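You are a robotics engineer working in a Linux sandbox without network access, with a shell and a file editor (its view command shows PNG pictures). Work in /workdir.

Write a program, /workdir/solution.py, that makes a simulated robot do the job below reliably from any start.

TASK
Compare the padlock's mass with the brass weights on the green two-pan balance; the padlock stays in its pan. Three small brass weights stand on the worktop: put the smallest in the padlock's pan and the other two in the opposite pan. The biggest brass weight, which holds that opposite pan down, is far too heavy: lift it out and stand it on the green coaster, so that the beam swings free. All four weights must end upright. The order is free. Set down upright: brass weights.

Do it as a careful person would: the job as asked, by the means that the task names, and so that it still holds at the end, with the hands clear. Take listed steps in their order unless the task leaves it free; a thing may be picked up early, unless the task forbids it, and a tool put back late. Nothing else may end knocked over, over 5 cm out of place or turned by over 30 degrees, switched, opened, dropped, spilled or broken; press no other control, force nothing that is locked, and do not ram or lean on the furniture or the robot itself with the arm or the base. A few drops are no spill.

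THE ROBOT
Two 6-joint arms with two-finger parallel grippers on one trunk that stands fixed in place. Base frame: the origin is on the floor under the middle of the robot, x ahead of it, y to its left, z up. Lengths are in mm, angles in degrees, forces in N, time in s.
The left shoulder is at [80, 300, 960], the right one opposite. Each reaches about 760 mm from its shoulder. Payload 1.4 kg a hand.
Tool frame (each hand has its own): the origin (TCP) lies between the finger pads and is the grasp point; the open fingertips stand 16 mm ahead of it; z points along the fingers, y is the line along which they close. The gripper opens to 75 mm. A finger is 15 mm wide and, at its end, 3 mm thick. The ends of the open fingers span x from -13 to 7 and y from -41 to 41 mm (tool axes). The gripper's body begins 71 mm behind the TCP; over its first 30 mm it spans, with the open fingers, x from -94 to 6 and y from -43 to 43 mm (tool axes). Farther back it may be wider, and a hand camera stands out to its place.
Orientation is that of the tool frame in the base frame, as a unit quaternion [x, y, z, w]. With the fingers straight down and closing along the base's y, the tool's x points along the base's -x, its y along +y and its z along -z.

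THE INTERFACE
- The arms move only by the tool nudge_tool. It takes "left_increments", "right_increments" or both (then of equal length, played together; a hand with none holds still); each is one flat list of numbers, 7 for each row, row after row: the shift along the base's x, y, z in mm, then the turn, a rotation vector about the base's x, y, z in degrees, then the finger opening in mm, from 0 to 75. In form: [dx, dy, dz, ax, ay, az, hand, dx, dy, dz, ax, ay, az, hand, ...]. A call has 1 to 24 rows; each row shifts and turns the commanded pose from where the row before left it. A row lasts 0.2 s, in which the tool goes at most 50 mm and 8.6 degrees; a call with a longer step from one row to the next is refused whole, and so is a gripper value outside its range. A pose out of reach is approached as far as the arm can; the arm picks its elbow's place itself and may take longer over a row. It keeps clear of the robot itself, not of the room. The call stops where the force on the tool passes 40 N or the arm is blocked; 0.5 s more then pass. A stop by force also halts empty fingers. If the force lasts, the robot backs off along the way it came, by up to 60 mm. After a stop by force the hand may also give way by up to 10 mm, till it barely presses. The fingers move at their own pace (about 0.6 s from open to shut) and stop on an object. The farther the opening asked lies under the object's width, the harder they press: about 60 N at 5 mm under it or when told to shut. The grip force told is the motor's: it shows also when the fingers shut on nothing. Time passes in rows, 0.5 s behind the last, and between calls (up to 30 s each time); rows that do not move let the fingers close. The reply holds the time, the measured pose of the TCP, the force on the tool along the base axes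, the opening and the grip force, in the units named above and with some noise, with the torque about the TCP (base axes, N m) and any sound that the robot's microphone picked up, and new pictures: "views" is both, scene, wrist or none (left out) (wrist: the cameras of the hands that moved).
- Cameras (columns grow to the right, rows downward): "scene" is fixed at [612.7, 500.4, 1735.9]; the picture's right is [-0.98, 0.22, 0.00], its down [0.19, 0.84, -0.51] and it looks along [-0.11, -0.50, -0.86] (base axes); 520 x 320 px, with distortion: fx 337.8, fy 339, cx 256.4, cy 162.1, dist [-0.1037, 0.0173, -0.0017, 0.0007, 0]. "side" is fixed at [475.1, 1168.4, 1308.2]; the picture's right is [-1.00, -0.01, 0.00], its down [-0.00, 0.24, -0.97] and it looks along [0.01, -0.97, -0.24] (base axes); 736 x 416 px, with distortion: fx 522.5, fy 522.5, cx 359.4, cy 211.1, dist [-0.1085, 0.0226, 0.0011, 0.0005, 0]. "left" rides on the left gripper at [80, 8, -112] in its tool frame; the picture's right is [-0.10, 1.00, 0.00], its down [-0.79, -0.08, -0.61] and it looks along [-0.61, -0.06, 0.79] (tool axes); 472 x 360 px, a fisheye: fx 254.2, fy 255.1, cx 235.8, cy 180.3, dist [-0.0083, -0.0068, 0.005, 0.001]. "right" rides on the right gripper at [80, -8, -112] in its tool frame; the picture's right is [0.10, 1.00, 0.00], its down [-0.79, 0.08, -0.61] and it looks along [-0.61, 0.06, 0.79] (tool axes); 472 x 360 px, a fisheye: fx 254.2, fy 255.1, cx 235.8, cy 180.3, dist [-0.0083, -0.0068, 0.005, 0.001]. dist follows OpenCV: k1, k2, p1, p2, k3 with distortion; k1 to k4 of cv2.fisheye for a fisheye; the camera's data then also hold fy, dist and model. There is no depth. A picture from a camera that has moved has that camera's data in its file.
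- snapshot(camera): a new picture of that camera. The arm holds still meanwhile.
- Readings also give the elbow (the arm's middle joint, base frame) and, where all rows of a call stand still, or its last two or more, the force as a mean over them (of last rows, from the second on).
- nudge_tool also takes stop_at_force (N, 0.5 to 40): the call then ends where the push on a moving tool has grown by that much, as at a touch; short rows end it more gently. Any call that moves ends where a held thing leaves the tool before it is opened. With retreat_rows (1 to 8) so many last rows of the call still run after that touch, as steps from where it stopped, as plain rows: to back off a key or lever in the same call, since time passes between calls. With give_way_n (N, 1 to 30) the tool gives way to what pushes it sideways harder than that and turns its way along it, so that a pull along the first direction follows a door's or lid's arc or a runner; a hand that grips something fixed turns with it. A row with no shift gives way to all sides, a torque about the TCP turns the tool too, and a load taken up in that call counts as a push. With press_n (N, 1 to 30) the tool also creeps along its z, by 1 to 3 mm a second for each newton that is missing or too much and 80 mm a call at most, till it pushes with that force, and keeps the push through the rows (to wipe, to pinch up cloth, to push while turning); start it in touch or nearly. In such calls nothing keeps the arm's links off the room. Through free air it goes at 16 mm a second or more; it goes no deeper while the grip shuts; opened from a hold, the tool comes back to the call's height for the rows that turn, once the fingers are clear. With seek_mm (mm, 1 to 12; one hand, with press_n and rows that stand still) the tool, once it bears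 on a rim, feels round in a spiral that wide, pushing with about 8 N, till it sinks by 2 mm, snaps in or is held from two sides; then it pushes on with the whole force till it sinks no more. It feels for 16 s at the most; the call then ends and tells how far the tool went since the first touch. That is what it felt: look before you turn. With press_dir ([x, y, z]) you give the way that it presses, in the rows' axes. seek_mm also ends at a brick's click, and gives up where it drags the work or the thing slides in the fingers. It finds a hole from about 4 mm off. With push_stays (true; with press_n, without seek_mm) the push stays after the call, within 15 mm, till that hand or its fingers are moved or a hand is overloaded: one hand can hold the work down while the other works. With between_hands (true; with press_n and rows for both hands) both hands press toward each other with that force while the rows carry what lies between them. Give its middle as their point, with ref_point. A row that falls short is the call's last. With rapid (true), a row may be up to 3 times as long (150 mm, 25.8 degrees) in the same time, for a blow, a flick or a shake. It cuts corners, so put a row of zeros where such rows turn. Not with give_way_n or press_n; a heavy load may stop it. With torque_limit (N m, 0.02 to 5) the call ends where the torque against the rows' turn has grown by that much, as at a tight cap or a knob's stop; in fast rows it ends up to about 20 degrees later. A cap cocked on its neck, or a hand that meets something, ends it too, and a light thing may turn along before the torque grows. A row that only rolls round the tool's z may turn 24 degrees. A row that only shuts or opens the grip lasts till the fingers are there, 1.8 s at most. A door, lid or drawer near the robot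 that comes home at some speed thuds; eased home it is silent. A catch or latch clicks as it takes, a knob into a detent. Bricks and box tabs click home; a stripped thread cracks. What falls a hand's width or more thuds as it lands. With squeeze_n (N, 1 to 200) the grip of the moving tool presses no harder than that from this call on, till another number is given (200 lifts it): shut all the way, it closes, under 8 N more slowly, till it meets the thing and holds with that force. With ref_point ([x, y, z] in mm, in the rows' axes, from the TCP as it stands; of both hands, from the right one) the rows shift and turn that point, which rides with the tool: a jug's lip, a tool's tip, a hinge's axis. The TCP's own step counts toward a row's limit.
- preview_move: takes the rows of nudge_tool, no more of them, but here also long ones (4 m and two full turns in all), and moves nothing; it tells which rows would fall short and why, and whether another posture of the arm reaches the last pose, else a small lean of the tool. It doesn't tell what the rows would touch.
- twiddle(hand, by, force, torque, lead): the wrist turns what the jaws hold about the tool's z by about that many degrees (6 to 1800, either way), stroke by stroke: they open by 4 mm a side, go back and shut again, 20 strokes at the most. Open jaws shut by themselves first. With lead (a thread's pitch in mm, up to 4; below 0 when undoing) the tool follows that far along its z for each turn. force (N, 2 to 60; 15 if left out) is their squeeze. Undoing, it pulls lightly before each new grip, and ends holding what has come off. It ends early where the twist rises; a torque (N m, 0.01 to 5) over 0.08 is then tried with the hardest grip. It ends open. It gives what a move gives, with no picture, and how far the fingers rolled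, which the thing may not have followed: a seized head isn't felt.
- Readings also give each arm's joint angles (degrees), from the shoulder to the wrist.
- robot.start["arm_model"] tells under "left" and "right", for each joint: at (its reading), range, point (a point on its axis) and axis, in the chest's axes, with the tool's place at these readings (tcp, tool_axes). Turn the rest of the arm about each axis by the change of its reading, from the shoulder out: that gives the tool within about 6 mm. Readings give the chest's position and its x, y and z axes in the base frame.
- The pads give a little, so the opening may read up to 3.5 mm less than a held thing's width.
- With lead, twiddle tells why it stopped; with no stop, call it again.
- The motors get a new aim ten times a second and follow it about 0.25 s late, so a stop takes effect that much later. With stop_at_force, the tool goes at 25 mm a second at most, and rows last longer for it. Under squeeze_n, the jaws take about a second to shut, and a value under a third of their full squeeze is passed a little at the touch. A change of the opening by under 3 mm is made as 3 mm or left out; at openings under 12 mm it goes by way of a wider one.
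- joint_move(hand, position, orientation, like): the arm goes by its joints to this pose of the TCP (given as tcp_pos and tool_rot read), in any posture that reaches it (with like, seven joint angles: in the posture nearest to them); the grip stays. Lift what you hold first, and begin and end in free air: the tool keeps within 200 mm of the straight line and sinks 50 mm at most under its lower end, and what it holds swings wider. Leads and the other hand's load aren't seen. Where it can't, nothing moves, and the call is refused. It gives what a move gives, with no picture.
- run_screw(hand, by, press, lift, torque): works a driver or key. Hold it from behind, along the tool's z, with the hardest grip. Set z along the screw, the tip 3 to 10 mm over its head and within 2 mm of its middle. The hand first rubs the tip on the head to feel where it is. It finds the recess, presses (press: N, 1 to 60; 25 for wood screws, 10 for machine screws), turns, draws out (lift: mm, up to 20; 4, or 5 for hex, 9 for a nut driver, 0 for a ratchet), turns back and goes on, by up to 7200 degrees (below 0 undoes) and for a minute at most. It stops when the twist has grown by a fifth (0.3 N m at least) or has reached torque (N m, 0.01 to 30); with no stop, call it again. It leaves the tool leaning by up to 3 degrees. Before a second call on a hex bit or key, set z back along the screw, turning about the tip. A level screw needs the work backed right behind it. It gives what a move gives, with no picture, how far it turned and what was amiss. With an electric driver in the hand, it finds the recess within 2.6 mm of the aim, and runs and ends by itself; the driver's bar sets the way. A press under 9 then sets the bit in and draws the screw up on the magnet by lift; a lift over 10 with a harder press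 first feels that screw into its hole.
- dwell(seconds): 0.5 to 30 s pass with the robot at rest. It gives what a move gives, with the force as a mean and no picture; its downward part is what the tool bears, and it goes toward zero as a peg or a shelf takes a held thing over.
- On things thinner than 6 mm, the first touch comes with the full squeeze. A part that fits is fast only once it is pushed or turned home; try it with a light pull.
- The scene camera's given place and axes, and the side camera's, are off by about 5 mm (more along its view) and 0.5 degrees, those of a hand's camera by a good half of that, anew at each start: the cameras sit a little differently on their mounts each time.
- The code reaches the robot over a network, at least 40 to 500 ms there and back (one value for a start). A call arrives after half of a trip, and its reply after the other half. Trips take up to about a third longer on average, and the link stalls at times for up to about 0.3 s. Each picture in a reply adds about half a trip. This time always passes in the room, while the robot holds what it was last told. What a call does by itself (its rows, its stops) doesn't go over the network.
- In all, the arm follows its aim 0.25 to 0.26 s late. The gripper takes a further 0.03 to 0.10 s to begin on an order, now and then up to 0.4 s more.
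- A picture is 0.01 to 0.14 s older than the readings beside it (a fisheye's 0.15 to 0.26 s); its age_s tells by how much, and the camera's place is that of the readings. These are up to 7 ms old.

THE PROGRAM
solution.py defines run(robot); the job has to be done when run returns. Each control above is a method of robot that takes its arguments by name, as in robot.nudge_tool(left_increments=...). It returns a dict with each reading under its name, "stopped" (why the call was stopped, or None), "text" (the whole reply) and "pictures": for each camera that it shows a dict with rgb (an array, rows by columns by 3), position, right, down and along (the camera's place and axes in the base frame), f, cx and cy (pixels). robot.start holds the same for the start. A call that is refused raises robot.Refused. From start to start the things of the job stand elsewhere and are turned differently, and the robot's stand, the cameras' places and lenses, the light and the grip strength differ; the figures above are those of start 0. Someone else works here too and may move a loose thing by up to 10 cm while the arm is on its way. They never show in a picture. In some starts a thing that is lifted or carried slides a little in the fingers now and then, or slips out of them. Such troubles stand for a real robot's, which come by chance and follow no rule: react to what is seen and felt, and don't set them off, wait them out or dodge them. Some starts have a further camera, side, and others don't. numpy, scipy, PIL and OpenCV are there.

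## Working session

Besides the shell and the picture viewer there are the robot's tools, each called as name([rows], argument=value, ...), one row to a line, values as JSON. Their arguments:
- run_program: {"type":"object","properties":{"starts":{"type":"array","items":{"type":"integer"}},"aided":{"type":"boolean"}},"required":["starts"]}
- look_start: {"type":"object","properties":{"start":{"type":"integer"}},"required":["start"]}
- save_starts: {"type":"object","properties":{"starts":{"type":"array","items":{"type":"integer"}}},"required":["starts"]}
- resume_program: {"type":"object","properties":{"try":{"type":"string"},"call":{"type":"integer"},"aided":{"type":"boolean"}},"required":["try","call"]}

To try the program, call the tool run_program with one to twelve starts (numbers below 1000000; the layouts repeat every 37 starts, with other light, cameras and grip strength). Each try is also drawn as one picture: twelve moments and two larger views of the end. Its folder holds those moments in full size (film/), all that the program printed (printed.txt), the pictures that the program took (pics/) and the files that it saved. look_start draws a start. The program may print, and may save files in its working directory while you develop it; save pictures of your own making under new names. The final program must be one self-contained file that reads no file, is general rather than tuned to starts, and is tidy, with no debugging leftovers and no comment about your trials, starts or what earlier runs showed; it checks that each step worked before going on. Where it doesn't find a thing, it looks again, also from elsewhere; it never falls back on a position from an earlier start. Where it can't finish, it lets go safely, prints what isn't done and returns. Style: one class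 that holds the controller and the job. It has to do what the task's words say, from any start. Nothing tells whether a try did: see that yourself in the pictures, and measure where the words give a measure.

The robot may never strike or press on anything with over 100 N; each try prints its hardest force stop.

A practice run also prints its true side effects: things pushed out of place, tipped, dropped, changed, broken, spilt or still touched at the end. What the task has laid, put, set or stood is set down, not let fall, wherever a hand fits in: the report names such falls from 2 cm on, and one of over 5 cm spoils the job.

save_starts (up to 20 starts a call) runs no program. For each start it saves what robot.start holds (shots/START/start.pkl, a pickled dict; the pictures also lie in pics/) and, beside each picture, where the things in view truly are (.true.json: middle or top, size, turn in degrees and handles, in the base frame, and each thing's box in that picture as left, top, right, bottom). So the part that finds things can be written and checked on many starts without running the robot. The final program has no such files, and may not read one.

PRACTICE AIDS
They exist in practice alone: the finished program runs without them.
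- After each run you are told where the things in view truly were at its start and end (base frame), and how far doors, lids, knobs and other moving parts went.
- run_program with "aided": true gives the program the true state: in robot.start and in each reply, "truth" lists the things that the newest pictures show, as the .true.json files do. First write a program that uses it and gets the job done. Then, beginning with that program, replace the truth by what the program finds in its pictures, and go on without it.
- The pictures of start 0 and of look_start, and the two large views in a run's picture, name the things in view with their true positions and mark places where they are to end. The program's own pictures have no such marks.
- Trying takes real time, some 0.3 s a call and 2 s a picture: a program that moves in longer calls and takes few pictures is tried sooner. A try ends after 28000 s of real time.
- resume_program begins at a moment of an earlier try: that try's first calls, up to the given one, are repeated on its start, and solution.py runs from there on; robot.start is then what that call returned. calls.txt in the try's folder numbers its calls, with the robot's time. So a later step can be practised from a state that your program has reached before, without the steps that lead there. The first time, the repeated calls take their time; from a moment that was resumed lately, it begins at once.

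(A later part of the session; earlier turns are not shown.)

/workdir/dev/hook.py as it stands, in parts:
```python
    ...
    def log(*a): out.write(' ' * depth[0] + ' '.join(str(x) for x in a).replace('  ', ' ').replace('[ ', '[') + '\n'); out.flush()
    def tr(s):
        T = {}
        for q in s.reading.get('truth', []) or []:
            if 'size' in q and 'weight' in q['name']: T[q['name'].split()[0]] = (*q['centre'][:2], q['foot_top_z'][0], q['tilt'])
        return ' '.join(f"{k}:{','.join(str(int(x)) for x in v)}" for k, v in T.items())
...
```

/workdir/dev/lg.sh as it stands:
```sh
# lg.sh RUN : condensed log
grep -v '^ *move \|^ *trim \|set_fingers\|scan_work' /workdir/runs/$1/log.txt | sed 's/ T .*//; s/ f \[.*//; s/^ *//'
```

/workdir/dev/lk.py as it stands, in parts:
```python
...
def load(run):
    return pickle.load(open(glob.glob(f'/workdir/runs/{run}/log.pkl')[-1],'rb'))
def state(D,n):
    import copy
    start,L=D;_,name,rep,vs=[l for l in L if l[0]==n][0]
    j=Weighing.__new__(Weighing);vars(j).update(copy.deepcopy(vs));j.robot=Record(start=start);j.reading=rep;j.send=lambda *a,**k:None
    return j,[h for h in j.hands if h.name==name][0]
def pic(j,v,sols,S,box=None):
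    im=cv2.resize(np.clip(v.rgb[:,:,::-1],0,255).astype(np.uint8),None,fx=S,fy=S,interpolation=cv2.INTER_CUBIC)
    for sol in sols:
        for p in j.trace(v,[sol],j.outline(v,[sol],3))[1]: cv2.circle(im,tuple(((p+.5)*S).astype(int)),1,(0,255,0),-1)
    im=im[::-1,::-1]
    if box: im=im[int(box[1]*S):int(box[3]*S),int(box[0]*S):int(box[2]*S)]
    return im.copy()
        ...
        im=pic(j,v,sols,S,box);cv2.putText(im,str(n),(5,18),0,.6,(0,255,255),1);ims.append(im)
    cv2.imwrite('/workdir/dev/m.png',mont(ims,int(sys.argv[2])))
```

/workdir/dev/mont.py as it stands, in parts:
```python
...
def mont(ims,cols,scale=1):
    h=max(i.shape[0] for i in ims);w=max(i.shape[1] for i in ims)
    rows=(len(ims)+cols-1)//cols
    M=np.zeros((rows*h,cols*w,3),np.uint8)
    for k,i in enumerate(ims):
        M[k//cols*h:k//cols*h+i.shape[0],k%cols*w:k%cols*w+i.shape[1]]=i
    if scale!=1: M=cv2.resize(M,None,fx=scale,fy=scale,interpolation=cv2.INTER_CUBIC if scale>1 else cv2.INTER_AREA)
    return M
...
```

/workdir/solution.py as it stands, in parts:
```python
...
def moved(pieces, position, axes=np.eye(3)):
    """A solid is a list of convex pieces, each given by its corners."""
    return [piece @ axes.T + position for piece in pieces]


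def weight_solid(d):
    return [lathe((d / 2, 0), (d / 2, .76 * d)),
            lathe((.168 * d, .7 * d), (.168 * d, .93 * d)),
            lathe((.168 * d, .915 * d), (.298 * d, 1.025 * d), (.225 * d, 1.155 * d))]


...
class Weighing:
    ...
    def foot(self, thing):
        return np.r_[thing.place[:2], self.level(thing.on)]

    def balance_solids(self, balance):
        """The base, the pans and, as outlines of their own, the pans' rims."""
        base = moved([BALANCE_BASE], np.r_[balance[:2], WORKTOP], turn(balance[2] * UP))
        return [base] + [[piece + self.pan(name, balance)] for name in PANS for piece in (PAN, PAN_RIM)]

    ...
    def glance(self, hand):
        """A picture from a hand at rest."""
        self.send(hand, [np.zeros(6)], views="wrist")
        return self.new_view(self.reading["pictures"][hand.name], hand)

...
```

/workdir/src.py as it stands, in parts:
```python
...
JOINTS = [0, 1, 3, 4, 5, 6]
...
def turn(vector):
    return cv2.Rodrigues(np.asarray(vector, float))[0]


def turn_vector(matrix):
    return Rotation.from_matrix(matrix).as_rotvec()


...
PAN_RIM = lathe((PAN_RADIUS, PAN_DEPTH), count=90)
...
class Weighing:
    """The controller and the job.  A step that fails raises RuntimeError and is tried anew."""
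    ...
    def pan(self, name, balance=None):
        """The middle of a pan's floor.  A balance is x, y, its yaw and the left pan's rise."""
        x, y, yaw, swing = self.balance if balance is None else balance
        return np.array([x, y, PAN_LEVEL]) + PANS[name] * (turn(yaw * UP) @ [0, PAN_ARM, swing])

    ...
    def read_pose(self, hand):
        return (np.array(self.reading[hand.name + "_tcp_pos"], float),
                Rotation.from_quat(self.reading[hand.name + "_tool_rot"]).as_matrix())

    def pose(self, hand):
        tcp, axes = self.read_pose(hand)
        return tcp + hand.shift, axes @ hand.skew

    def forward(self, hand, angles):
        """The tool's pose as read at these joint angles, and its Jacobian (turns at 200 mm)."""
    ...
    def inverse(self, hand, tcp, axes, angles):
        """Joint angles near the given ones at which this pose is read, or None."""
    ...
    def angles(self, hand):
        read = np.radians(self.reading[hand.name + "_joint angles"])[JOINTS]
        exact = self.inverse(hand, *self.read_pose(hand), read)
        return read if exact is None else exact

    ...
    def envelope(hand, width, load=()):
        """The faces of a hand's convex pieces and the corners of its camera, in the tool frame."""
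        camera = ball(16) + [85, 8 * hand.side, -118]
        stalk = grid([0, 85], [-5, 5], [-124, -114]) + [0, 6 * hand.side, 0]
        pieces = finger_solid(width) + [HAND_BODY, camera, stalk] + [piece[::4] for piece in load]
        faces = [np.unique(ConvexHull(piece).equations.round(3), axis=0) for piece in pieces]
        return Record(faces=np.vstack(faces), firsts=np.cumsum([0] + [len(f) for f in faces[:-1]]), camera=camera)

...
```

```bash
cd /workdir; cat dev/sd.py; python dev/sd.py 019_start56 274 284; sed -n '/#275 /,/#292 /p' runs/019_start56/log.txt | grep -v '^ *trim' | sed 's/^ *//; s/; the comm.*//' | cut -c1-150; grep -c blocked runs/019_*/log.txt
```

```text
import sys,pickle,numpy as np
sys.path.insert(0,'/workdir');from src import *
np.set_printoptions(precision=1,suppress=True,linewidth=190)
def chain(run):
    am,cp,S=pickle.load(open(f'/workdir/runs/{run}/sends.pkl','rb'))
    st=pickle.load(open(f'/workdir/runs/{run}/log.pkl','rb'))[0]
    j=Weighing.__new__(Weighing);j.robot=Record(start=st);j.reading=st
    H={n:Record(name=n) for n in('left','right')};cmd={}
    for n in H: cmd[n]=j.read_pose(H[n])
    out=[]
    for N,name,steps,r,g,burden,lag,who in S:
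        p,R=cmd[name]
        for s in steps: p=p+s[:3];R=turn(s[3:])@R
        j.reading=r;h=H[name];q=j.angles(h)
        if r['stopped']: p,R=j.read_pose(h)
        cmd[name]=p,R
        qa=j.inverse(h,p,R,q);J=j.forward(h,q)[2]
        out.append(Record(N=N,name=name,who=who,g=g,burden=burden,lag=lag,q=q,qa=qa,Jz=J[2],d=p-j.read_pose(h)[0],stopped=r['stopped'],p=j.read_pose(h)[0],steps=steps))
    return out
if __name__=='__main__':
    for o in chain(sys.argv[1]):
        if int(sys.argv[2])<=o.N<=int(sys.argv[3]): print(o.N,o.name[0],o.who,o.g,f'{o.burden:.1f}',o.p,'cmd-meas',o.d,'sum',o.steps.sum(0)[:3],'dq',None if o.qa is None else np.degrees(o.qa-o.q),'lag',np.degrees(o.lag),'STOP' if o.stopped else '')
274 r glide 500 4.9 [ 685.7 -109.8 1017.5] cmd-meas [ 4.3  7.  54.5] sum [  6.5   2.6 113.1] dq [ 0.2 -2.6 -1.5 -3.7 -0.9  0.5] lag [ 0.1 -0.  -0.3  0.3 -0.1  0. ] 
275 r glide 500 4.9 [ 692.5 -109.5 1043.3] cmd-meas [ 8.5  3.2 60.1] sum [11.  -3.5 31.4] dq [-0.  -1.8 -2.5 -5.2 -0.4  0.3] lag [-0.1  0.6 -0.3 -0.3  0.2  0.2] 
276 r glide 500 4.9 [ 696.9 -110.  1056.4] cmd-meas [ 7.3  3.2 56.9] sum [ 3.2 -0.4  9.9] dq [ 0.  -1.8 -1.8 -5.9 -0.4  0.2] lag [-0.1  0.6 -0.3 -0.3  0.2 -0.2] 
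277 r glide 500 4.9 [ 670.3 -118.2 1045.2] cmd-meas [0. 0. 0.] sum [-23.1 -10.1  46.2] dq [0. 0. 0. 0. 0. 0.] lag [-0.1 -0.6 -0.3  0.3 -0.2 -0.2] STOP
278 r glide 500 4.9 [ 672.8 -121.2 1035.4] cmd-meas [0. 0. 0.] sum [ 5.2 -2.9 56.2] dq [0. 0. 0. 0. 0. 0.] lag [-0.1 -0.6 -0.3 -0.3 -0.2 -0.2] STOP
279 r glide 500 4.9 [ 669.4 -122.4 1033.7] cmd-meas [0. 0. 0.] sum [ 0.8 -0.2 63.9] dq [0. 0. 0. 0. 0. 0.] lag [-0.1 -0.6 -0.3 -0.3 -0.2 -0.2] STOP
280 r glide 500 4.9 [ 666.8 -125.7 1026.9] cmd-meas [0. 0. 0.] sum [ 3.8  1.1 66.3] dq [0. 0. 0. 0. 0. 0.] lag [-0.1 -0.6 -0.3 -0.3 -0.2  0. ] STOP
281 r glance 500 4.9 [ 666.9 -125.7 1026.8] cmd-meas [-0.1  0.   0.1] sum [0. 0. 0.] dq [-0.  -0.  -0.   0.1 -0.1 -0.1] lag [-0.1 -0.6 -0.3 -0.3 -0.2  0.2] 
282 r glide 500 4.9 [ 519.9 -170.4  989.1] cmd-meas [ 7.6 -0.1 20.4] sum [-139.3  -44.8  -17.4] dq [-0.3 -1.1 -0.7 -2.  -0.6 -0.3] lag [-0.1 -0.6  0.3 -0.3 -0.2 -0.2] 
283 r glide 500 4.9 [ 526.9 -172.4 1025.6] cmd-meas [ 5.8  1.5 30.7] sum [ 5.2 -0.3 46.8] dq [-0.  -1.9 -0.9 -2.4 -0.3  0.1] lag [-0.1 -0.6 -0.3 -0.3 -0.2  0.2] 
284 r glide 500 4.9 [ 515.8  -36.5 1015.1] cmd-meas [ 5.1  4.5 23.6] sum [-11.8 138.8 -17.5] dq [ 0.2 -0.7 -0.3 -3.8  0.4  1.1] lag [ 0.1  0.6  0.1 -0.3  0.2  0.2] 
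#275 531s glide r 13 [673.6 -97.4 1031.8] w 44.1 f [-1. -1. -5.] 
#276 533s glide r 5 [678.  -97.9 1044.9] w 44.1 f [-8. -2. -7.] 
move [661.5 -107.3 1082.9]
#277 536s glide r 8 [651.4 -106.1 1033.7] w 44.1 f [2. 0. -3.] stopped in row 8 (right hand): the arm was blocked
#278 538s glide r 9 [653.9 -109.1 1023.9] w 44.1 f [1. 0. -2.] stopped in row 9 (right hand): the arm was blocked
#279 542s glide r 10 [650.5 -110.3 1022.2] w 44.1 f [1. 1. -1.] stopped in row 10 (right hand): the arm was blocked
#280 545s glide r 10 [647.9 -113.6 1015.4] w 44.1 f [1. 1. -2.] stopped in row 10 (right hand): the arm was blocked
!! move RuntimeError("the right hand doesn't get where it is sent")
!! pick RuntimeError("the right hand doesn't get where it is sent")
put right worktop
glance #281 r T 20:654,106,1012,0 100:678,-66,980,0 50:645,-107,980,0 500:671,-124,990,12
look #281 r True 0.34/6 sh[-21.2 12.5 -10.7] sk[1.1 2.7 0.7] sw15.2
measure_hold [0.49] [17.4 0.6 11.9] up71.0
choose_setting t71 az32 sl0.5 m11.8 [535.  0.]
move [505. -158.1 1016.1]
#282 550s glide r 14 [498.7 -157.9 978.4] w 43.8 f [5. 2. -4.] 
#283 551s glide r 5 [505.7 -159.9 1014.9] w 43.8 f [-2. -0. -9.] 
move [496.8 -24.8 1000.4]
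#284 555s glide r 13 [494.6 -24. 1004.4] w 43.8 f [-1. -2. -4.] 
glance #285 r T 20:654,107,995,0 100:678,-67,997,0 50:645,-108,997,0 500:520,-38,981,1
look #285 r False 0.29/2 sh[-21.2 12.5 -10.7] sk[1.1 2.7 0.7] sw15.2
measure_hold [0.51] [17.5 0.7 11.2] up71.3
choose_setting t71 az32 sl0.5 m11.8 [535.  0.]
move [515.1 -13.5 958.3]
#286 558s glide r 8 [514.3 -15.5 956.3] w 43.8 f [-3. -2. -4.] 
glance #287 r T 20:654,107,995,0 100:678,-67,997,0 50:645,-108,997,0 500:539,-29,932,1
measure_hold [0.51] [18.1 0.6 10.7] up70.7
move [531.6 -2.8 931.9]
#288 561s glide r 7 [531.  -3.1 932.9] w 43.8 f [-5. -2. -4.] 
lower [531.6 -2.8 920.9]
#289 563s glide r 7 [534.3 -1.5 923.7] w 43.8 f [-0. 1. -2.] 
#290 566s glide r 12 [534.1 -0.7 921.5] w 43.8 f [-2. -1. 4.] 
#291 568s lower r 3 [534.1 -0.7 921.3] w 43.8 f [-1. -2. 2.] 
#292 569s lower r 3 [534.4 -0.5 921.1] w 43.8 f [-1. -2. 4.] 
runs/019_start49/log.txt:0
runs/019_start50/log.txt:0
runs/019_start51/log.txt:0
runs/019_start52/log.txt:0
runs/019_start53/log.txt:0
runs/019_start55/log.txt:1
runs/019_start56/log.txt:4
runs/019_start57/log.txt:0
runs/019_start61/log.txt:0
runs/019_start73/log.txt:0
```

```bash
cd /workdir; sh dev/lg.sh 019_start61 | sed -n '/^plan 50 /,/#128/p' | cut -c1-130; python dev/lk.py 019_start61 2 1.6 None 114 116 118 123 2>&1 | tail -3
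```

```text
plan 50 right t48 az53 sl1.2 m3.7 right pan bal[685.3  8.1  0. -15.9]
pick right 50
#106 198s glide r 11 [503.5 -171.3 1090.1] w 43.9
#107 201s glide r 13 [601. -243.4 999.6] w 43.9
glance #108 r
look #108 r True 0.35/1 sh[-1.4 5.1 -2.8] sk[0.7 1.3 -0.3] sw-15.9
track True [0.65] 50 [663.9 -165.3] shz-2.0
#109 205s glide r 12 [644.3 -180.1 958. ] w 43.9
glance #110 r
track True [0.7] 50 [661.8 -162.7] shz-2.4
#111 207s glide r 5 [643.5 -177.7 927.2] w 43.9
#112 209s glide r 4 [645.2 -177.2 927.2] w 43.5
#113 210s glide r 4 [652.5 -176.5 931.5] w 43.5
glance #114 r
track True [0.64] 50 [662.2 -160.4] shz-3.5
#115 212s glide r 5 [663.5 -172.2 922.9] w 43.5
#116 214s glide r 4 [663. -171.5 922.4] w 43.2
#117 215s glide r 4 [662.4 -171.2 923.9] w 43.2
glance #118 r
track True [0.54] 50 [664.6 -155.4] shz-2.4
#119 217s trim r 3 [661.9 -170.5 922.2] w 43.2
#120 218s trim r 3 [660.3 -141.2 921.9] w 43.2
#121 220s trim r 3 [659.5 -142.7 921.1] w 43.5
#122 221s trim r 3 [658.6 -144.9 921. ] w 43.9
glance #123 r
track True [0.65] 50 [660.8 -162.8] shz-3.0
#124 223s trim r 3 [654.3 -157.5 917.8] w 43.9
#125 224s trim r 3 [654. -162.9 917.7] w 43.5
#126 225s trim r 3 [654.2 -169.2 918. ] w 43.5
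#127 226s trim r 3 [654.8 -169.  918.4] w 43.9
glance #128 r
    start,L=D;_,name,rep,vs=[l for l in L if l[0]==n][0]
                            ~~~~~~~~~~~~~~~~~~~~~~~~~^^^
IndexError: list index out of range
```

```bash
cd /workdir; python - <<'E'
import sys; sys.path.insert(0,'dev')
from lk import *
D=load('019_start61');ims=[]
for n in (108,110,114,118):
    j,h=state(D,n);v=j.glance(h)
    sols=j.balance_solids(j.balance)+[moved(weight_solid(w.size),j.foot(w)) for w in j.weights if w.on not in(None,'hand')]
    im=pic(j,v,sols,1.7);cv2.putText(im,str(n),(5,18),0,.6,(0,255,255),1);ims.append(im)
cv2.imwrite('dev/m.png',mont(ims,2))
E
python dev/sd.py 019_start61 109 121 | cut -c1-150
python - <<'E'
import pickle,numpy as np
_,_,S=pickle.load(open('/workdir/runs/019_start56/sends.pkl','rb'))
st=[s for s in S if s[0]==277][0][2]
st=np.c_[st[:,:3],np.degrees(st[:,3:])][:-2]
open('/workdir/solution.py','w').write(f'''
import numpy as np
UPROWS=np.array({st.round(3).tolist()})
def run(robot):
    def go(rows,z,tag):
        rows=np.vstack([rows,np.zeros((z,6))])
        r=robot.nudge_tool(right_increments=[float(v) for s in rows for v in (*s,0)])
        print(tag,z,np.round(r['right_tcp_pos']).astype(int).tolist(),(r['stopped'] or '')[:20],end='; ')
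        return r['stopped']
    for z in (0,0,0,1,1,1,4,4,2,2,2):
        if go(UPROWS,z,'U') or go(-UPROWS[::-1],z,'D'): break
''')
E
grep -n '^ *27[5-7]' runs/019_start56/calls.txt | cut -c1-100
```

```text
109 r glide None 0.0 [ 645.7 -185.2  960. ] cmd-meas [ 0.9  1.3 -3.9] sum [ 49.1  67.2 -43.9] dq [ 0.2  0.4 -0.  -0.3  0.4  0.5] lag [ 0.1  0.6 -0.3 -
110 r glance None 0.0 [ 645.7 -185.1  959.9] cmd-meas [ 0.9  1.2 -3.8] sum [0. 0. 0.] dq [ 0.2  0.4 -0.  -0.3  0.4  0.5] lag [ 0.1  0.6 -0.3 -0.3  0.2
111 r glide None 0.0 [ 644.9 -182.8  929.6] cmd-meas [ 6.2  8.  -2.9] sum [  4.6   9.1 -29.5] dq [ 0.7  0.8 -0.1 -2.3  0.4  0.8] lag [ 0.1  0.6  0.3 -
112 r glide None 0.0 [ 646.6 -182.3  929.6] cmd-meas [15.1 14.9  7.3] sum [10.5  7.4 10.2] dq [ 1.2  0.9 -0.9 -4.6  0.3  1.2] lag [ 0.1  0.6 -0.3 -0.3
113 r glide None 0.0 [ 653.9 -181.6  933.9] cmd-meas [13.6 21.6 10.6] sum [5.9 7.4 7.5] dq [ 1.6  0.4 -0.2 -5.5 -0.5  1.4] lag [ 0.1  0.3 -0.3 -0.3 -0
114 r glance None 0.0 [ 653.9 -181.6  934. ] cmd-meas [13.6 21.6 10.5] sum [0. 0. 0.] dq [ 1.6  0.4 -0.2 -5.5 -0.5  1.4] lag [ 0.1  0.3 -0.3 -0.3 -0.2
115 r glide None 0.0 [ 664.9 -177.3  926.4] cmd-meas [ 6.4 29.2  6.3] sum [  3.8  11.9 -11.8] dq [ 2.2  0.7 -0.5 -3.8 -1.3  0.9] lag [ 0.1  0.6 -0.3 -
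116 r glide None 0.0 [ 664.4 -176.6  925.9] cmd-meas [-1.5 35.5  5.5] sum [-8.5  7.  -1.2] dq [ 2.7  0.4 -0.6 -1.7 -2.4  0.3] lag [ 0.1  0.3 -0.3  0.3
117 r glide None 0.0 [ 663.8 -176.3  927.4] cmd-meas [-7.2 42.   6.2] sum [-6.3  6.9  2.1] dq [ 3.1  0.2 -0.6 -0.7 -3.3  0.2] lag [ 0.1 -0.1 -0.3  0.3
118 r glance None 0.0 [ 663.9 -176.3  927.5] cmd-meas [-7.3 42.   6.1] sum [0. 0. 0.] dq [ 3.1  0.1 -0.5 -0.8 -3.3  0.2] lag [ 0.1 -0.1 -0.3  0.3 -0.2
119 r trim None 0.0 [ 663.3 -175.6  924.6] cmd-meas [-9.6 52.6 -3.3] sum [ -2.9  11.3 -12.3] dq [ 4.1  1.1 -0.3 -1.4 -3.5  0.3] lag [ 0.1  0.4 -0.1  0
120 r trim None 0.0 [ 661.7 -146.3  924.3] cmd-meas [-9.8 35.3 -7.8] sum [-1.8 12.  -4.8] dq [ 2.5  0.8  0.8 -1.5 -3.3  0.2] lag [ 0.1  0.6 -0.1 -0.1 
121 r trim None 0.0 [ 660.9 -147.8  923.5] cmd-meas [-10.   16.2  -9.7] sum [ -1.  -20.6  -2.7] dq [ 1.2  0.5  0.7  0.5 -1.8  0.2] lag [-0.1  0.4 -0. 
275:275 531.1 s nudge_tool
276:276 532.8 s nudge_tool
277:277 535.5 s nudge_tool
```

View /workdir/dev/m.png

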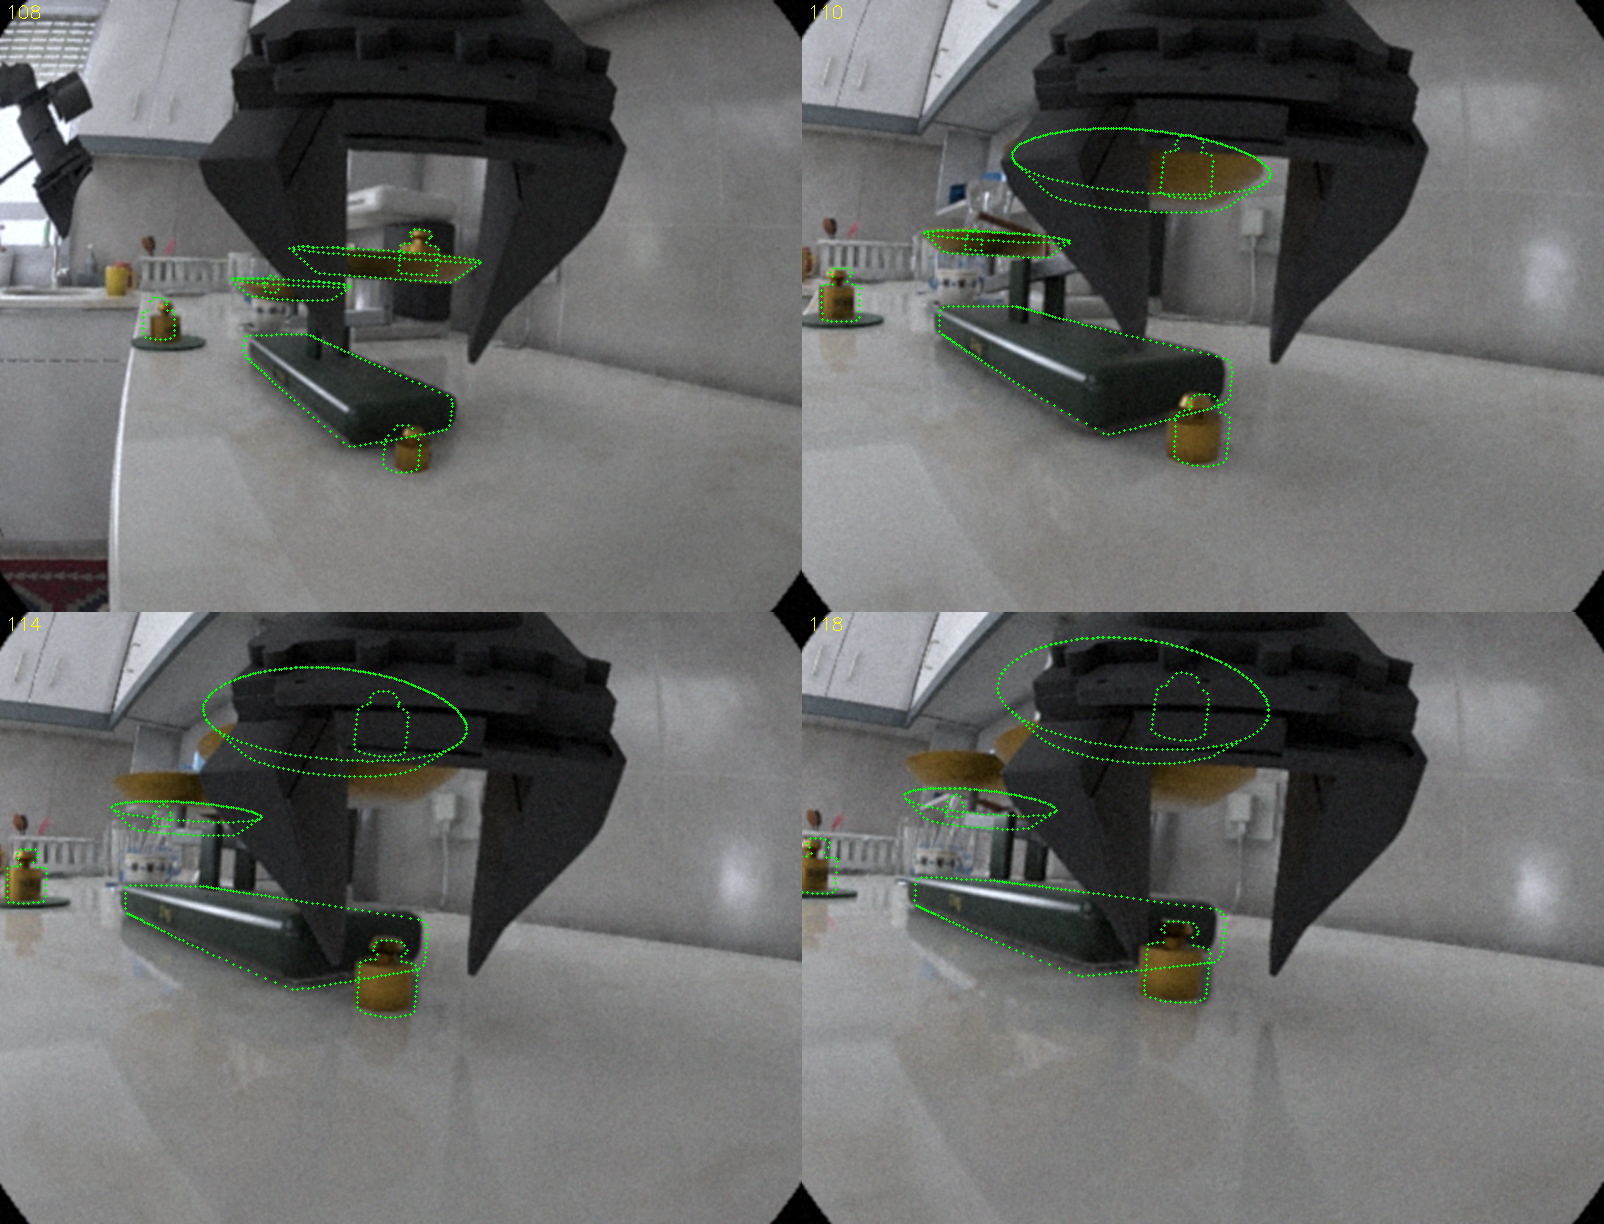

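resume_program(try="019_start56", call=276)

```text
start 56: the program ran to its end; ended at 535 s after 1 calls; force stops 0; side effects: weight is still touched; weight does not stay where it was left; picture: runs/020_start56/film.png
truly, at the start (base frame, mm): 20 g brass weight middle [573.0, 110.0, 909.0], turned -141.0 degrees; left balance pan top [680.0, 99.0, 1012.0], turned -90.0 degrees; 100 g brass weight middle [584.0, -290.0, 915.0], turned 121.0 degrees; right balance pan top [680.0, -99.0, 980.0], turned -90.0 degrees; 50 g brass weight middle [539.0, -128.0, 912.0], turned -40.0 degrees; 500 g brass weight middle [700.0, -99.0, 1006.0], turned 0.0 degrees; green coaster middle [579.0, 272.0, 902.0], turned 71.0 degrees; dishwasher start button middle [508.0, -212.0, 783.0], slid to -0.0 (shut 0.0, open 2.0); dishwasher power button middle [508.0, 126.0, 783.0], slid to -0.0 (shut 0.0, open 2.0); dishwasher program dial middle [499.0, 67.0, 789.0], turned to 0.0 degrees (shut 0.0, open 240.0); black patterned coffee saucer middle [713.0, 310.0, 908.0], turned 0.0 degrees; black patterned coffee cup middle [720.0, 313.0, 931.0], turned 19.0 degrees; right balance pan middle [680.0, -99.0, 982.0], turned to -9.0 degrees (shut -12.0, open 12.0); left balance pan middle [680.0, 99.0, 1013.0], turned to -9.0 degrees (shut -12.0, open 12.0); padlock middle [695.0, 96.0, 1019.0], turned 0.0 degrees; two-pan balance middle [680.0, 0.0, 967.0], turned -90.0 degrees
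truly, at the end (base frame, mm): 20 g brass weight middle [654.0, 107.0, 1020.0], turned -139.0 degrees; left balance pan top [680.0, 99.0, 1011.0], turned -90.0 degrees; 100 g brass weight middle [678.0, -66.0, 996.0], turned 145.0 degrees; right balance pan top [680.0, -99.0, 981.0], turned -90.0 degrees; 50 g brass weight middle [655.0, -109.0, 993.0], turned -43.0 degrees; 500 g brass weight middle [674.0, -115.0, 1038.0], turned 5.0 degrees; green coaster middle [579.0, 272.0, 902.0], turned 71.0 degrees; right balance pan middle [680.0, -99.0, 982.0], turned to -8.5 degrees (shut -12.0, open 12.0); balance beam middle [680.0, 0.0, 965.0], turned to 8.5 degrees (shut -9.0, open 9.0); two-pan balance middle [680.0, 0.0, 967.0], turned -90.0 degrees; padlock middle [691.0, 99.0, 1018.0], turned 6.0 degrees; left balance pan middle [680.0, 99.0, 1012.0], turned to -8.5 degrees (shut -12.0, open 12.0); dishwasher start button middle [508.0, -212.0, 783.0], slid to -0.0 (shut 0.0, open 2.0); black patterned coffee cup middle [720.0, 313.0, 931.0], turned 19.0 degrees; dishwasher program dial middle [499.0, 67.0, 789.0], turned to 0.0 degrees (shut 0.0, open 240.0); black patterned coffee saucer middle [713.0, 310.0, 908.0], turned 0.0 degrees
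truly, parts that move: dishwasher start button slides from 0 (shut) to 2 (open) mm: -0 at the start, -0 to -0 on the way, -0 at the end; dishwasher power button slides from 0 (shut) to 2 (open) mm: -0 at the start, -0 to -0 on the way, -0 at the end; dishwasher program dial turns from 0 (shut) to 240 (open) degrees: 0 at the start, 0 to 0 on the way, 0 at the end; right balance pan turns from -12 (shut) to 12 (open) degrees: -9 at the start, -9 to -9 on the way, -9 at the end; left balance pan turns from -12 (shut) to 12 (open) degrees: -9 at the start, -9 to -9 on the way, -9 at the end; balance beam turns from -9 (shut) to 9 (open) degrees: 9 at the start, 8.5 to 9 on the way, 8.5 at the end; coffee machine button slides from 0 (shut) to 3 (open) mm: -0 at the start, -0 to -0 on the way, -0 at the end; right balance pan turns from -12 (shut) to 12 (open) degrees: -8.5 at the start, -8.5 to -8.5 on the way, -8.5 at the end
U 0 [670, -118, 1046] stopped in row 6 (ri;
```

```bash
cd /workdir; python - <<'E'
import sys,glob,os; sys.path.insert(0,'dev')
from sd import *
rows=[]
for run in sorted(glob.glob('runs/009_*')+glob.glob('runs/019_*')):
    run=os.path.basename(run)
    am,cp,S=pickle.load(open(f'/workdir/runs/{run}/sends.pkl','rb'))
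    st=pickle.load(open(f'/workdir/runs/{run}/log.pkl','rb'))[0]
    j=Weighing.__new__(Weighing);j.robot=Record(start=st);j.reading=st
    H={n:Record(name=n) for n in('left','right')};cmd={n:j.read_pose(H[n]) for n in H};dead=set();prev={}
    for N,name,steps,r,g,burden,lag,who in S:
        if name in dead: continue
        p,R=cmd[name]
        for s in steps: p=p+s[:3];R=turn(s[3:])@R
        cmd[name]=p,R;j.reading=r;m,M=j.read_pose(H[name])
        e=(np.linalg.norm(p-m),np.degrees(np.linalg.norm(turn_vector(R@M.T))))
        if r['stopped']:
            dead.add(name)
            if 'blocked' in r['stopped']: print('STOP',run,N,'before',np.array(prev[name]),'cmd',p,'step',steps.sum(0)[:3],np.degrees(steps.sum(0)[3:]),'qa',np.degrees(j.inverse(H[name],p,R,j.angles(H[name]))),'range',np.array(am[name]['range'])[JOINTS].T.tolist() if N==277 else '')
        elif g==500 and burden>1 and np.abs(steps).sum()>0: rows.append((*e,run[-2:],N,p,steps.sum(0)[:3],np.degrees(j.inverse(H[name],p,R,j.angles(H[name])))))
        prev[name]=e
for k in (0,1):
    print()
    for r in sorted(rows,key=lambda r:-r[k])[:8]: print(f'{r[0]:.0f} {r[1]:.1f}',*r[2:])
print(len(rows))
E
python - <<'E'
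import sys; sys.path.insert(0,'/workdir/dev')
from lk import *
D=load('019_start61');j,h=state(D,110)
_,_,S=pickle.load(open('/workdir/runs/019_start61/sends.pkl','rb'))
for n in (109,111,112,113):
  j.reading=[s for s in S if s[0]==n][0][3];tcp,ax=j.pose(h)
  for sw in (-16,16):
    j.balance[3]=sw;L=(PAN_RIM+j.pan('right pan')-tcp)@ax
    env=j.envelope(h,43);b=np.maximum.reduceat(L@env.faces[:,:3].T+env.faces[:,3],env.firsts,axis=1);k=np.unravel_index(b.argmin(),b.shape)
    print(n,sw,'room',b.min().round(1),'piece',k[1],L[k[0]],end=' | ')
  print()
E
```

```text
STOP 009_start42 39 before [60.6  9.1] cmd [ 553.1  260.3 1000.7] step [ -0.4   1.6 -12.6] [-0.1 -0.2 -0.3] qa [ 51.2  67.5  33.5  -4.1 101.9   1.4] range 
STOP 009_start46 34 before [48.9  8.2] cmd [ 701.6  -96.7 1117.5] step [ 3.6  4.8 16.9] [ 1.5 -4.  -0.5] qa [ 20.5  46.4  40.3  16.9 103.6   6.1] range 
STOP 019_start55 30 before [78.5 10.7] cmd [ 647.3  -82.5 1163. ] step [-4.3 -1.5 12.2] [-0.  -0.9 -0. ] qa [32.  49.4 36.9  3.7 85.9  1.5] range 

79 10.7 55 29 [ 651.6  -81.  1150.7] [-19.6  13.9  43.6] [31.6 49.8 38.5  2.5 85.6  2. ]
77 11.1 43 28 [ 685.3 -101.7 1138.6] [-22.7  -0.8  33.9] [ 20.9  38.4  52.5   9.  104.2   3.5]
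77 11.4 41 25 [ 689.3 -100.5 1131. ] [-22.1  -0.1  37.9] [ 21.   38.4  55.5   4.7 105.6   7.3]
77 11.4 43 29 [ 683.2 -101.1 1154.4] [-2.1  0.6 15.7] [ 21.1  37.6  52.2   8.2 104.5   3.6]
76 11.0 52 38 [ 683.4  -96.7 1145.6] [-24.7  -1.4  48.5] [ 21.6  42.7  40.6  19.9 105.7   5.8]
76 11.0 61 29 [ 682.6 -101.9 1151.4] [-22.6  -0.6  38.5] [ 20.6  36.4  55.2   5.9 103.    5.1]
75 10.7 44 30 [ 681.4 -102.9 1146. ] [-3.7 -0.6  6. ] [ 21.1  38.2  50.7  11.6 105.6   6. ]
75 10.8 44 29 [ 685.2 -102.3 1140. ] [-23.2  -1.9  38. ] [ 21.1  38.9  51.1  10.4 105.4   5.8]

77 11.4 41 25 [ 689.3 -100.5 1131. ] [-22.1  -0.1  37.9] [ 21.   38.4  55.5   4.7 105.6   7.3]
77 11.4 43 29 [ 683.2 -101.1 1154.4] [-2.1  0.6 15.7] [ 21.1  37.6  52.2   8.2 104.5   3.6]
72 11.1 41 26 [ 689.4 -104.9 1135.5] [ 0.1 -4.4  4.5] [ 20.4  37.6  56.8   3.4 104.9   7.4]
77 11.1 43 28 [ 685.3 -101.7 1138.6] [-22.7  -0.8  33.9] [ 20.9  38.4  52.5   9.  104.2   3.5]
76 11.0 61 29 [ 682.6 -101.9 1151.4] [-22.6  -0.6  38.5] [ 20.6  36.4  55.2   5.9 103.    5.1]
69 11.0 44 28 [ 708.3 -100.4 1102.1] [ 4.3  1.4 16.9] [ 20.4  43.9  51.6   4.6 104.8   5.2]
76 11.0 52 38 [ 683.4  -96.7 1145.6] [-24.7  -1.4  48.5] [ 21.6  42.7  40.6  19.9 105.7   5.8]
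75 10.8 44 29 [ 685.2 -102.3 1140. ] [-23.2  -1.9  38. ] [ 21.1  38.9  51.1  10.4 105.4   5.8]
166
109 -16 room 17.9 piece 5 [-62.2  37.9 -29.6] | 109 16 room 12.9 piece 1 [-38.7  33.1  -7.8] | 
111 -16 room 13.5 piece 5 [-81.5  37.2 -53.9] | 111 16 room 13.8 piece 5 [-58.5  36.7 -31.6] | 
112 -16 room 12.1 piece 5 [-80.5  37.5 -55. ] | 112 16 room 12.9 piece 5 [-58.   32.4 -32.3] | 
113 -16 room 8.7 piece 5 [-75.2  35.1 -54.8] | 113 16 room 9.0 piece 5 [-52.3  30.6 -32.4] | 
```

```bash
cd /workdir; cat > dev/dq.py <<'E'
import sys,glob,os; sys.path.insert(0,'/workdir/dev')
from sd import *
def allrows(pats):
  rows=[]
  for run in sorted(sum((glob.glob('/workdir/runs/'+p) for p in pats),[])):
    run=os.path.basename(run)
    am,cp,S=pickle.load(open(f'/workdir/runs/{run}/sends.pkl','rb'))
    st=pickle.load(open(f'/workdir/runs/{run}/log.pkl','rb'))[0]
    j=Weighing.__new__(Weighing);j.robot=Record(start=st);j.reading=st
    H={n:Record(name=n) for n in('left','right')};cmd={n:j.read_pose(H[n]) for n in H};dead=set()
    for N,name,steps,r,g,burden,lag,who in S:
        p,R=cmd[name]
        for s in steps: p=p+s[:3];R=turn(s[3:])@R
        j.reading=r;m,M=j.read_pose(H[name]);q=j.angles(H[name]);qa=j.inverse(H[name],p,R,q)
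        cmd[name]=p,R
        if qa is not None: rows.append(Record(run=run,N=N,name=name,g=g,burden=burden,lag=lag,who=who,q=q,qa=qa,e=p-m,p=p,m=m,stop=r['stopped'],dead=name in dead,steps=steps,Jz=j.forward(H[name],q)[2][2],w=r[name+'_width']))
        if r['stopped']: dead.add(name);cmd[name]=m,M
  return rows
if __name__=='__main__':
    R=allrows(['009_*','019_*']);pickle.dump(R,open('/workdir/dev/rows.pkl','wb'))
    L=[r for r in R if r.g==500 and r.burden>1 and (not r.dead or r.N==277) and abs(r.steps).sum()>0]
    for r in sorted(L,key=lambda r:r.qa[2])[:22]: print(r.run[-2:],r.N,np.degrees(r.qa),np.degrees(r.qa-r.q) if not r.stop else 'STOP '+r.stop[-60:-45],round(np.linalg.norm(r.e)))
E
python dev/dq.py; python - <<'E'
import pickle,numpy as np,sys
sys.path.insert(0,'/workdir');from src import *
np.set_printoptions(precision=2,suppress=True,linewidth=190)
R=pickle.load(open('/workdir/dev/rows.pkl','rb'))
L=[r for r in R if not r.g and not r.dead and not r.stop and r.who in('glide','trim')]
D=np.degrees([r.qa-r.q for r in L]);print(len(L));print(np.percentile(D,[.5,5,50,95,99.5],axis=0))
print([(r.run[-2:],r.N,round(abs(d[3:5]).max(),1)) for r,d in zip(L,D) if abs(d[3:5]).max()>1])
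E
```

```text
47 33 [ 49.7  67.9  27.3   7.3 106.    5.1] [-0.2 -1.6 -1.9 -5.5  0.3 -0.5] 56
47 34 [ 49.6  67.7  27.8   7.3 106.    5.1] [-0.2 -1.9 -0.9 -6.   0.3 -0.5] 55
42 84 [28.2 58.7 28.9 53.  90.3 -0.4] [ 0.  -1.2 -2.1 -2.7  0.1 -0.2] 35
42 85 [28.4 59.  29.9 49.6 90.8 -0.5] [ 0.1 -2.5 -0.4 -3.8  0.2 -0.2] 39
42 38 [ 51.   67.4  30.7  -1.1 101.3   1.6] [-0.2 -1.1 -3.3 -4.8  0.3 -0.3] 61
50 29 [ 20.2  48.2  31.2  25.4 103.2   2. ] [ 0.4 -3.1 -2.3 -4.7  1.1  0.3] 70
53 28 [ 15.9  51.8  31.2  27.6 102.2   7. ] [ 0.2 -2.3 -0.6 -6.1  0.5 -0.1] 53
49 24 [ 20.6  45.3  31.8  27.2 104.   10.9] [ 0.2 -3.  -1.8 -4.7  0.6  0.4] 64
57 32 [ 21.5  47.4  32.   25.2 107.    4.8] [ 0.2 -2.8 -0.4 -6.4  0.5  0.2] 58
41 33 [ 52.1  70.5  32.4  -9.7 104.5   6.4] [-0.3 -1.2 -3.  -6.   0.2  0.2] 65
47 35 [ 49.8  65.9  32.7   3.  106.5   4.7] [-0.  -3.2 -0.1 -5.7  0.7 -0.4] 63
42 86 [28.4 51.9 32.7 53.5 90.8 -0.5] [ 0.2 -3.3 -1.8 -2.8  0.5 -0.2] 51
50 28 [ 19.5  53.3  32.7  19.8 102.3   1.7] [-0.1 -2.3 -1.7 -5.7  0.3 -0.1] 62
73 24 [15.  45.2 33.  30.5 99.8  6.1] [ 0.2 -2.9 -2.6 -4.6  0.6  0.1] 68
43 37 [ 50.4  66.7  33.2  -1.4 103.3   2.3] [-0.3 -1.2 -2.8 -5.4 -0.2 -0.3] 60
42 39 [ 51.2  67.5  33.5  -4.1 101.9   1.4] STOP  arm was blocke 63
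43 38 [ 50.5  66.5  34.   -0.9 103.3   2.3] [-0.1 -2.3 -0.7 -5.9  0.1 -0.2] 57
41 34 [ 52.   71.1  34.3 -12.1 104.3   6.4] [-0.3 -1.5 -1.7 -6.2  0.1  0.3] 59
55 28 [31.8 57.3 34.3 -0.5 85.9  2. ] [-0.  -1.3 -3.  -6.   0.2  0.2] 67
43 39 [ 50.6  66.   34.3   0.  103.6   2.3] [-0.1 -2.6 -0.5 -5.7  0.3 -0.3] 59
57 31 [ 21.3  45.8  34.8  22.9 106.7   4.7] [ 0.4 -3.2 -2.6 -4.7  1.1  0.2] 74
49 23 [ 19.9  49.4  35.4  20.5 103.1  10.3] [-0.1 -1.9 -1.8 -5.2  0.6 -0.1] 56
939
[[-1.77 -1.72 -2.25 -2.82 -2.84 -0.71]
 [-0.48 -1.07 -1.12 -1.13 -0.73 -0.5 ]
 [-0.06  0.38 -0.1  -0.11 -0.12 -0.09]
 [ 0.31  1.33  1.05  1.03  0.49  0.37]
 [ 1.81  3.72  2.22  6.03  0.84  0.7 ]]
[('41', 71, np.float64(1.5)), ('41', 73, np.float64(1.0)), ('41', 106, np.float64(1.4)), ('41', 114, np.float64(1.0)), ('42', 60, np.float64(1.1)), ('42', 64, np.float64(2.1)), ('42', 66, np.float64(2.0)), ('42', 71, np.float64(1.1)), ('42', 73, np.float64(2.3)), ('42', 74, np.float64(1.3)), ('42', 75, np.float64(1.7)), ('42', 80, np.float64(1.4)), ('42', 106, np.float64(1.1)), ('42', 114, np.float64(1.3)), ('42', 116, np.float64(1.0)), ('42', 118, np.float64(1.3)), ('42', 120, np.float64(1.1)), ('43', 52, np.float64(1.0)), ('43', 133, np.float64(1.1)), ('43', 151, np.float64(1.8)), ('43', 152, np.float64(1.2)), ('44', 16, np.float64(1.3)), ('44', 82, np.float64(1.0)), ('44', 84, np.float64(1.0)), ('44', 124, np.float64(1.2)), ('44', 126, np.float64(1.2)), ('44', 200, np.float64(1.0)), ('46', 26, np.float64(1.3)), ('46', 60, np.float64(1.2)), ('46', 88, np.float64(1.1)), ('46', 92, np.float64(1.0)), ('46', 101, np.float64(1.3)), ('46', 102, np.float64(1.7)), ('47', 16, np.float64(1.1)), ('47', 18, np.float64(1.4)), ('47', 40, np.float64(1.2)), ('47', 75, np.float64(1.2)), ('47', 118, np.float64(1.2)), ('47', 121, np.float64(1.0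)), ('47', 124, np.float64(1.0)), ('47', 134, np.float64(1.2)), ('47', 135, np.float64(2.4)), ('47', 136, np.float64(2.9)), ('47', 155, np.float64(1.1)), ('49', 18, np.float64(1.1)), ('49', 85, np.float64(1.1)), ('49', 87, np.float64(1.1)), ('49', 117, np.float64(1.0)), ('49', 142, np.float64(1.4)), ('49', 144, np.float64(1.1)), ('49', 173, np.float64(1.3)), ('49', 174, np.float64(1.0)), ('50', 14, np.float64(1.1)), ('50', 67, np.float64(1.1)), ('50', 71, np.float64(1.1)), ('50', 73, np.float64(1.1)), ('50', 74, np.float64(1.7)), ('50', 92, np.float64(1.0)), ('50', 123, np.float64(1.5)), ('50', 124, np.float64(1.1)), ('50', 181, np.float64(1.2)), ('51', 72, np.float64(1.0)), ('51', 74, np.float64(1.1)), ('52', 109, np.float64(1.7)), ('52', 123, np.float64(1.2)), ('53', 16, np.float64(1.5)), ('53', 18, np.float64(1.5)), ('53', 53, np.float64(1.2)), ('53', 57, np.float64(1.1)), ('53', 93, np.float64(1.0)), ('53', 95, np.float64(1.3)), ('53', 97, np.float64(1.1)), ('53', 99, np.float64(1.1)), ('53', 101, np.float64(1.5)), ('53', 121, np.float64(1.1)), ('53', 123, np.float64(1.0)), ('53', 145, np.float64(1.3)), ('55', 108, np.float64(1.2)), ('55', 146, np.float64(1.3)), ('56', 11, np.float64(1.2)), ('56', 54, np.float64(1.1)), ('56', 76, np.float64(1.6)), ('56', 104, np.float64(1.2)), ('56', 106, np.float64(1.0)), ('56', 112, np.float64(1.1)), ('56', 113, np.float64(1.8)), ('56', 115, np.float64(2.7)), ('56', 116, np.float64(3.8)), ('56', 117, np.float64(4.2)), ('56', 118, np.float64(4.8)), ('56', 120, np.float64(5.2)), ('56', 121, np.float64(5.6)), ('56', 122, np.float64(6.0)), ('56', 123, np.float64(6.1)), ('56', 125, np.float64(6.3)), ('56', 126, np.float64(6.5)), ('56', 127, np.float64(6.9)), ('56', 128, np.float64(7.0)), ('56', 240, np.float64(1.1)), ('56', 242, np.float64(1.2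)), ('56', 302, np.float64(1.6)), ('56', 304, np.float64(1.2)), ('57', 18, np.float64(1.4)), ('57', 97, np.float64(1.0)), ('57', 120, np.float64(1.1)), ('57', 165, np.float64(1.0)), ('57', 184, np.float64(1.3)), ('61', 73, np.float64(1.5)), ('61', 85, np.float64(1.2)), ('61', 111, np.float64(2.3)), ('61', 112, np.float64(4.6)), ('61', 113, np.float64(5.5)), ('61', 115, np.float64(3.8)), ('61', 116, np.float64(2.4)), ('61', 117, np.float64(3.3)), ('61', 119, np.float64(3.5)), ('61', 120, np.float64(3.3)), ('61', 121, np.float64(1.8)), ('61', 122, np.float64(1.3)), ('61', 124, np.float64(1.8)), ('61', 125, np.float64(1.4)), ('61', 126, np.float64(1.1)), ('73', 11, np.float64(1.0)), ('73', 44, np.float64(1.3)), ('73', 55, np.float64(1.1)), ('73', 56, np.float64(1.3)), ('73', 57, np.float64(1.4)), ('73', 58, np.float64(1.6)), ('73', 60, np.float64(1.8)), ('73', 61, np.float64(2.0)), ('73', 62, np.float64(2.1)), ('73', 63, np.float64(2.2)), ('73', 65, np.float64(2.4)), ('73', 66, np.float64(2.8)), ('73', 67, np.float64(3.0)), ('73', 68, np.float64(3.4)), ('73', 92, np.float64(1.2)), ('73', 106, np.float64(1.0)), ('73', 167, np.float64(1.1)), ('73', 168, np.float64(1.9)), ('73', 169, np.float64(2.4)), ('73', 170, np.float64(2.8)), ('73', 172, np.float64(2.7)), ('73', 173, np.float64(2.8)), ('73', 174, np.float64(3.1)), ('73', 193, np.float64(1.2)), ('73', 194, np.float64(1.3))]
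```

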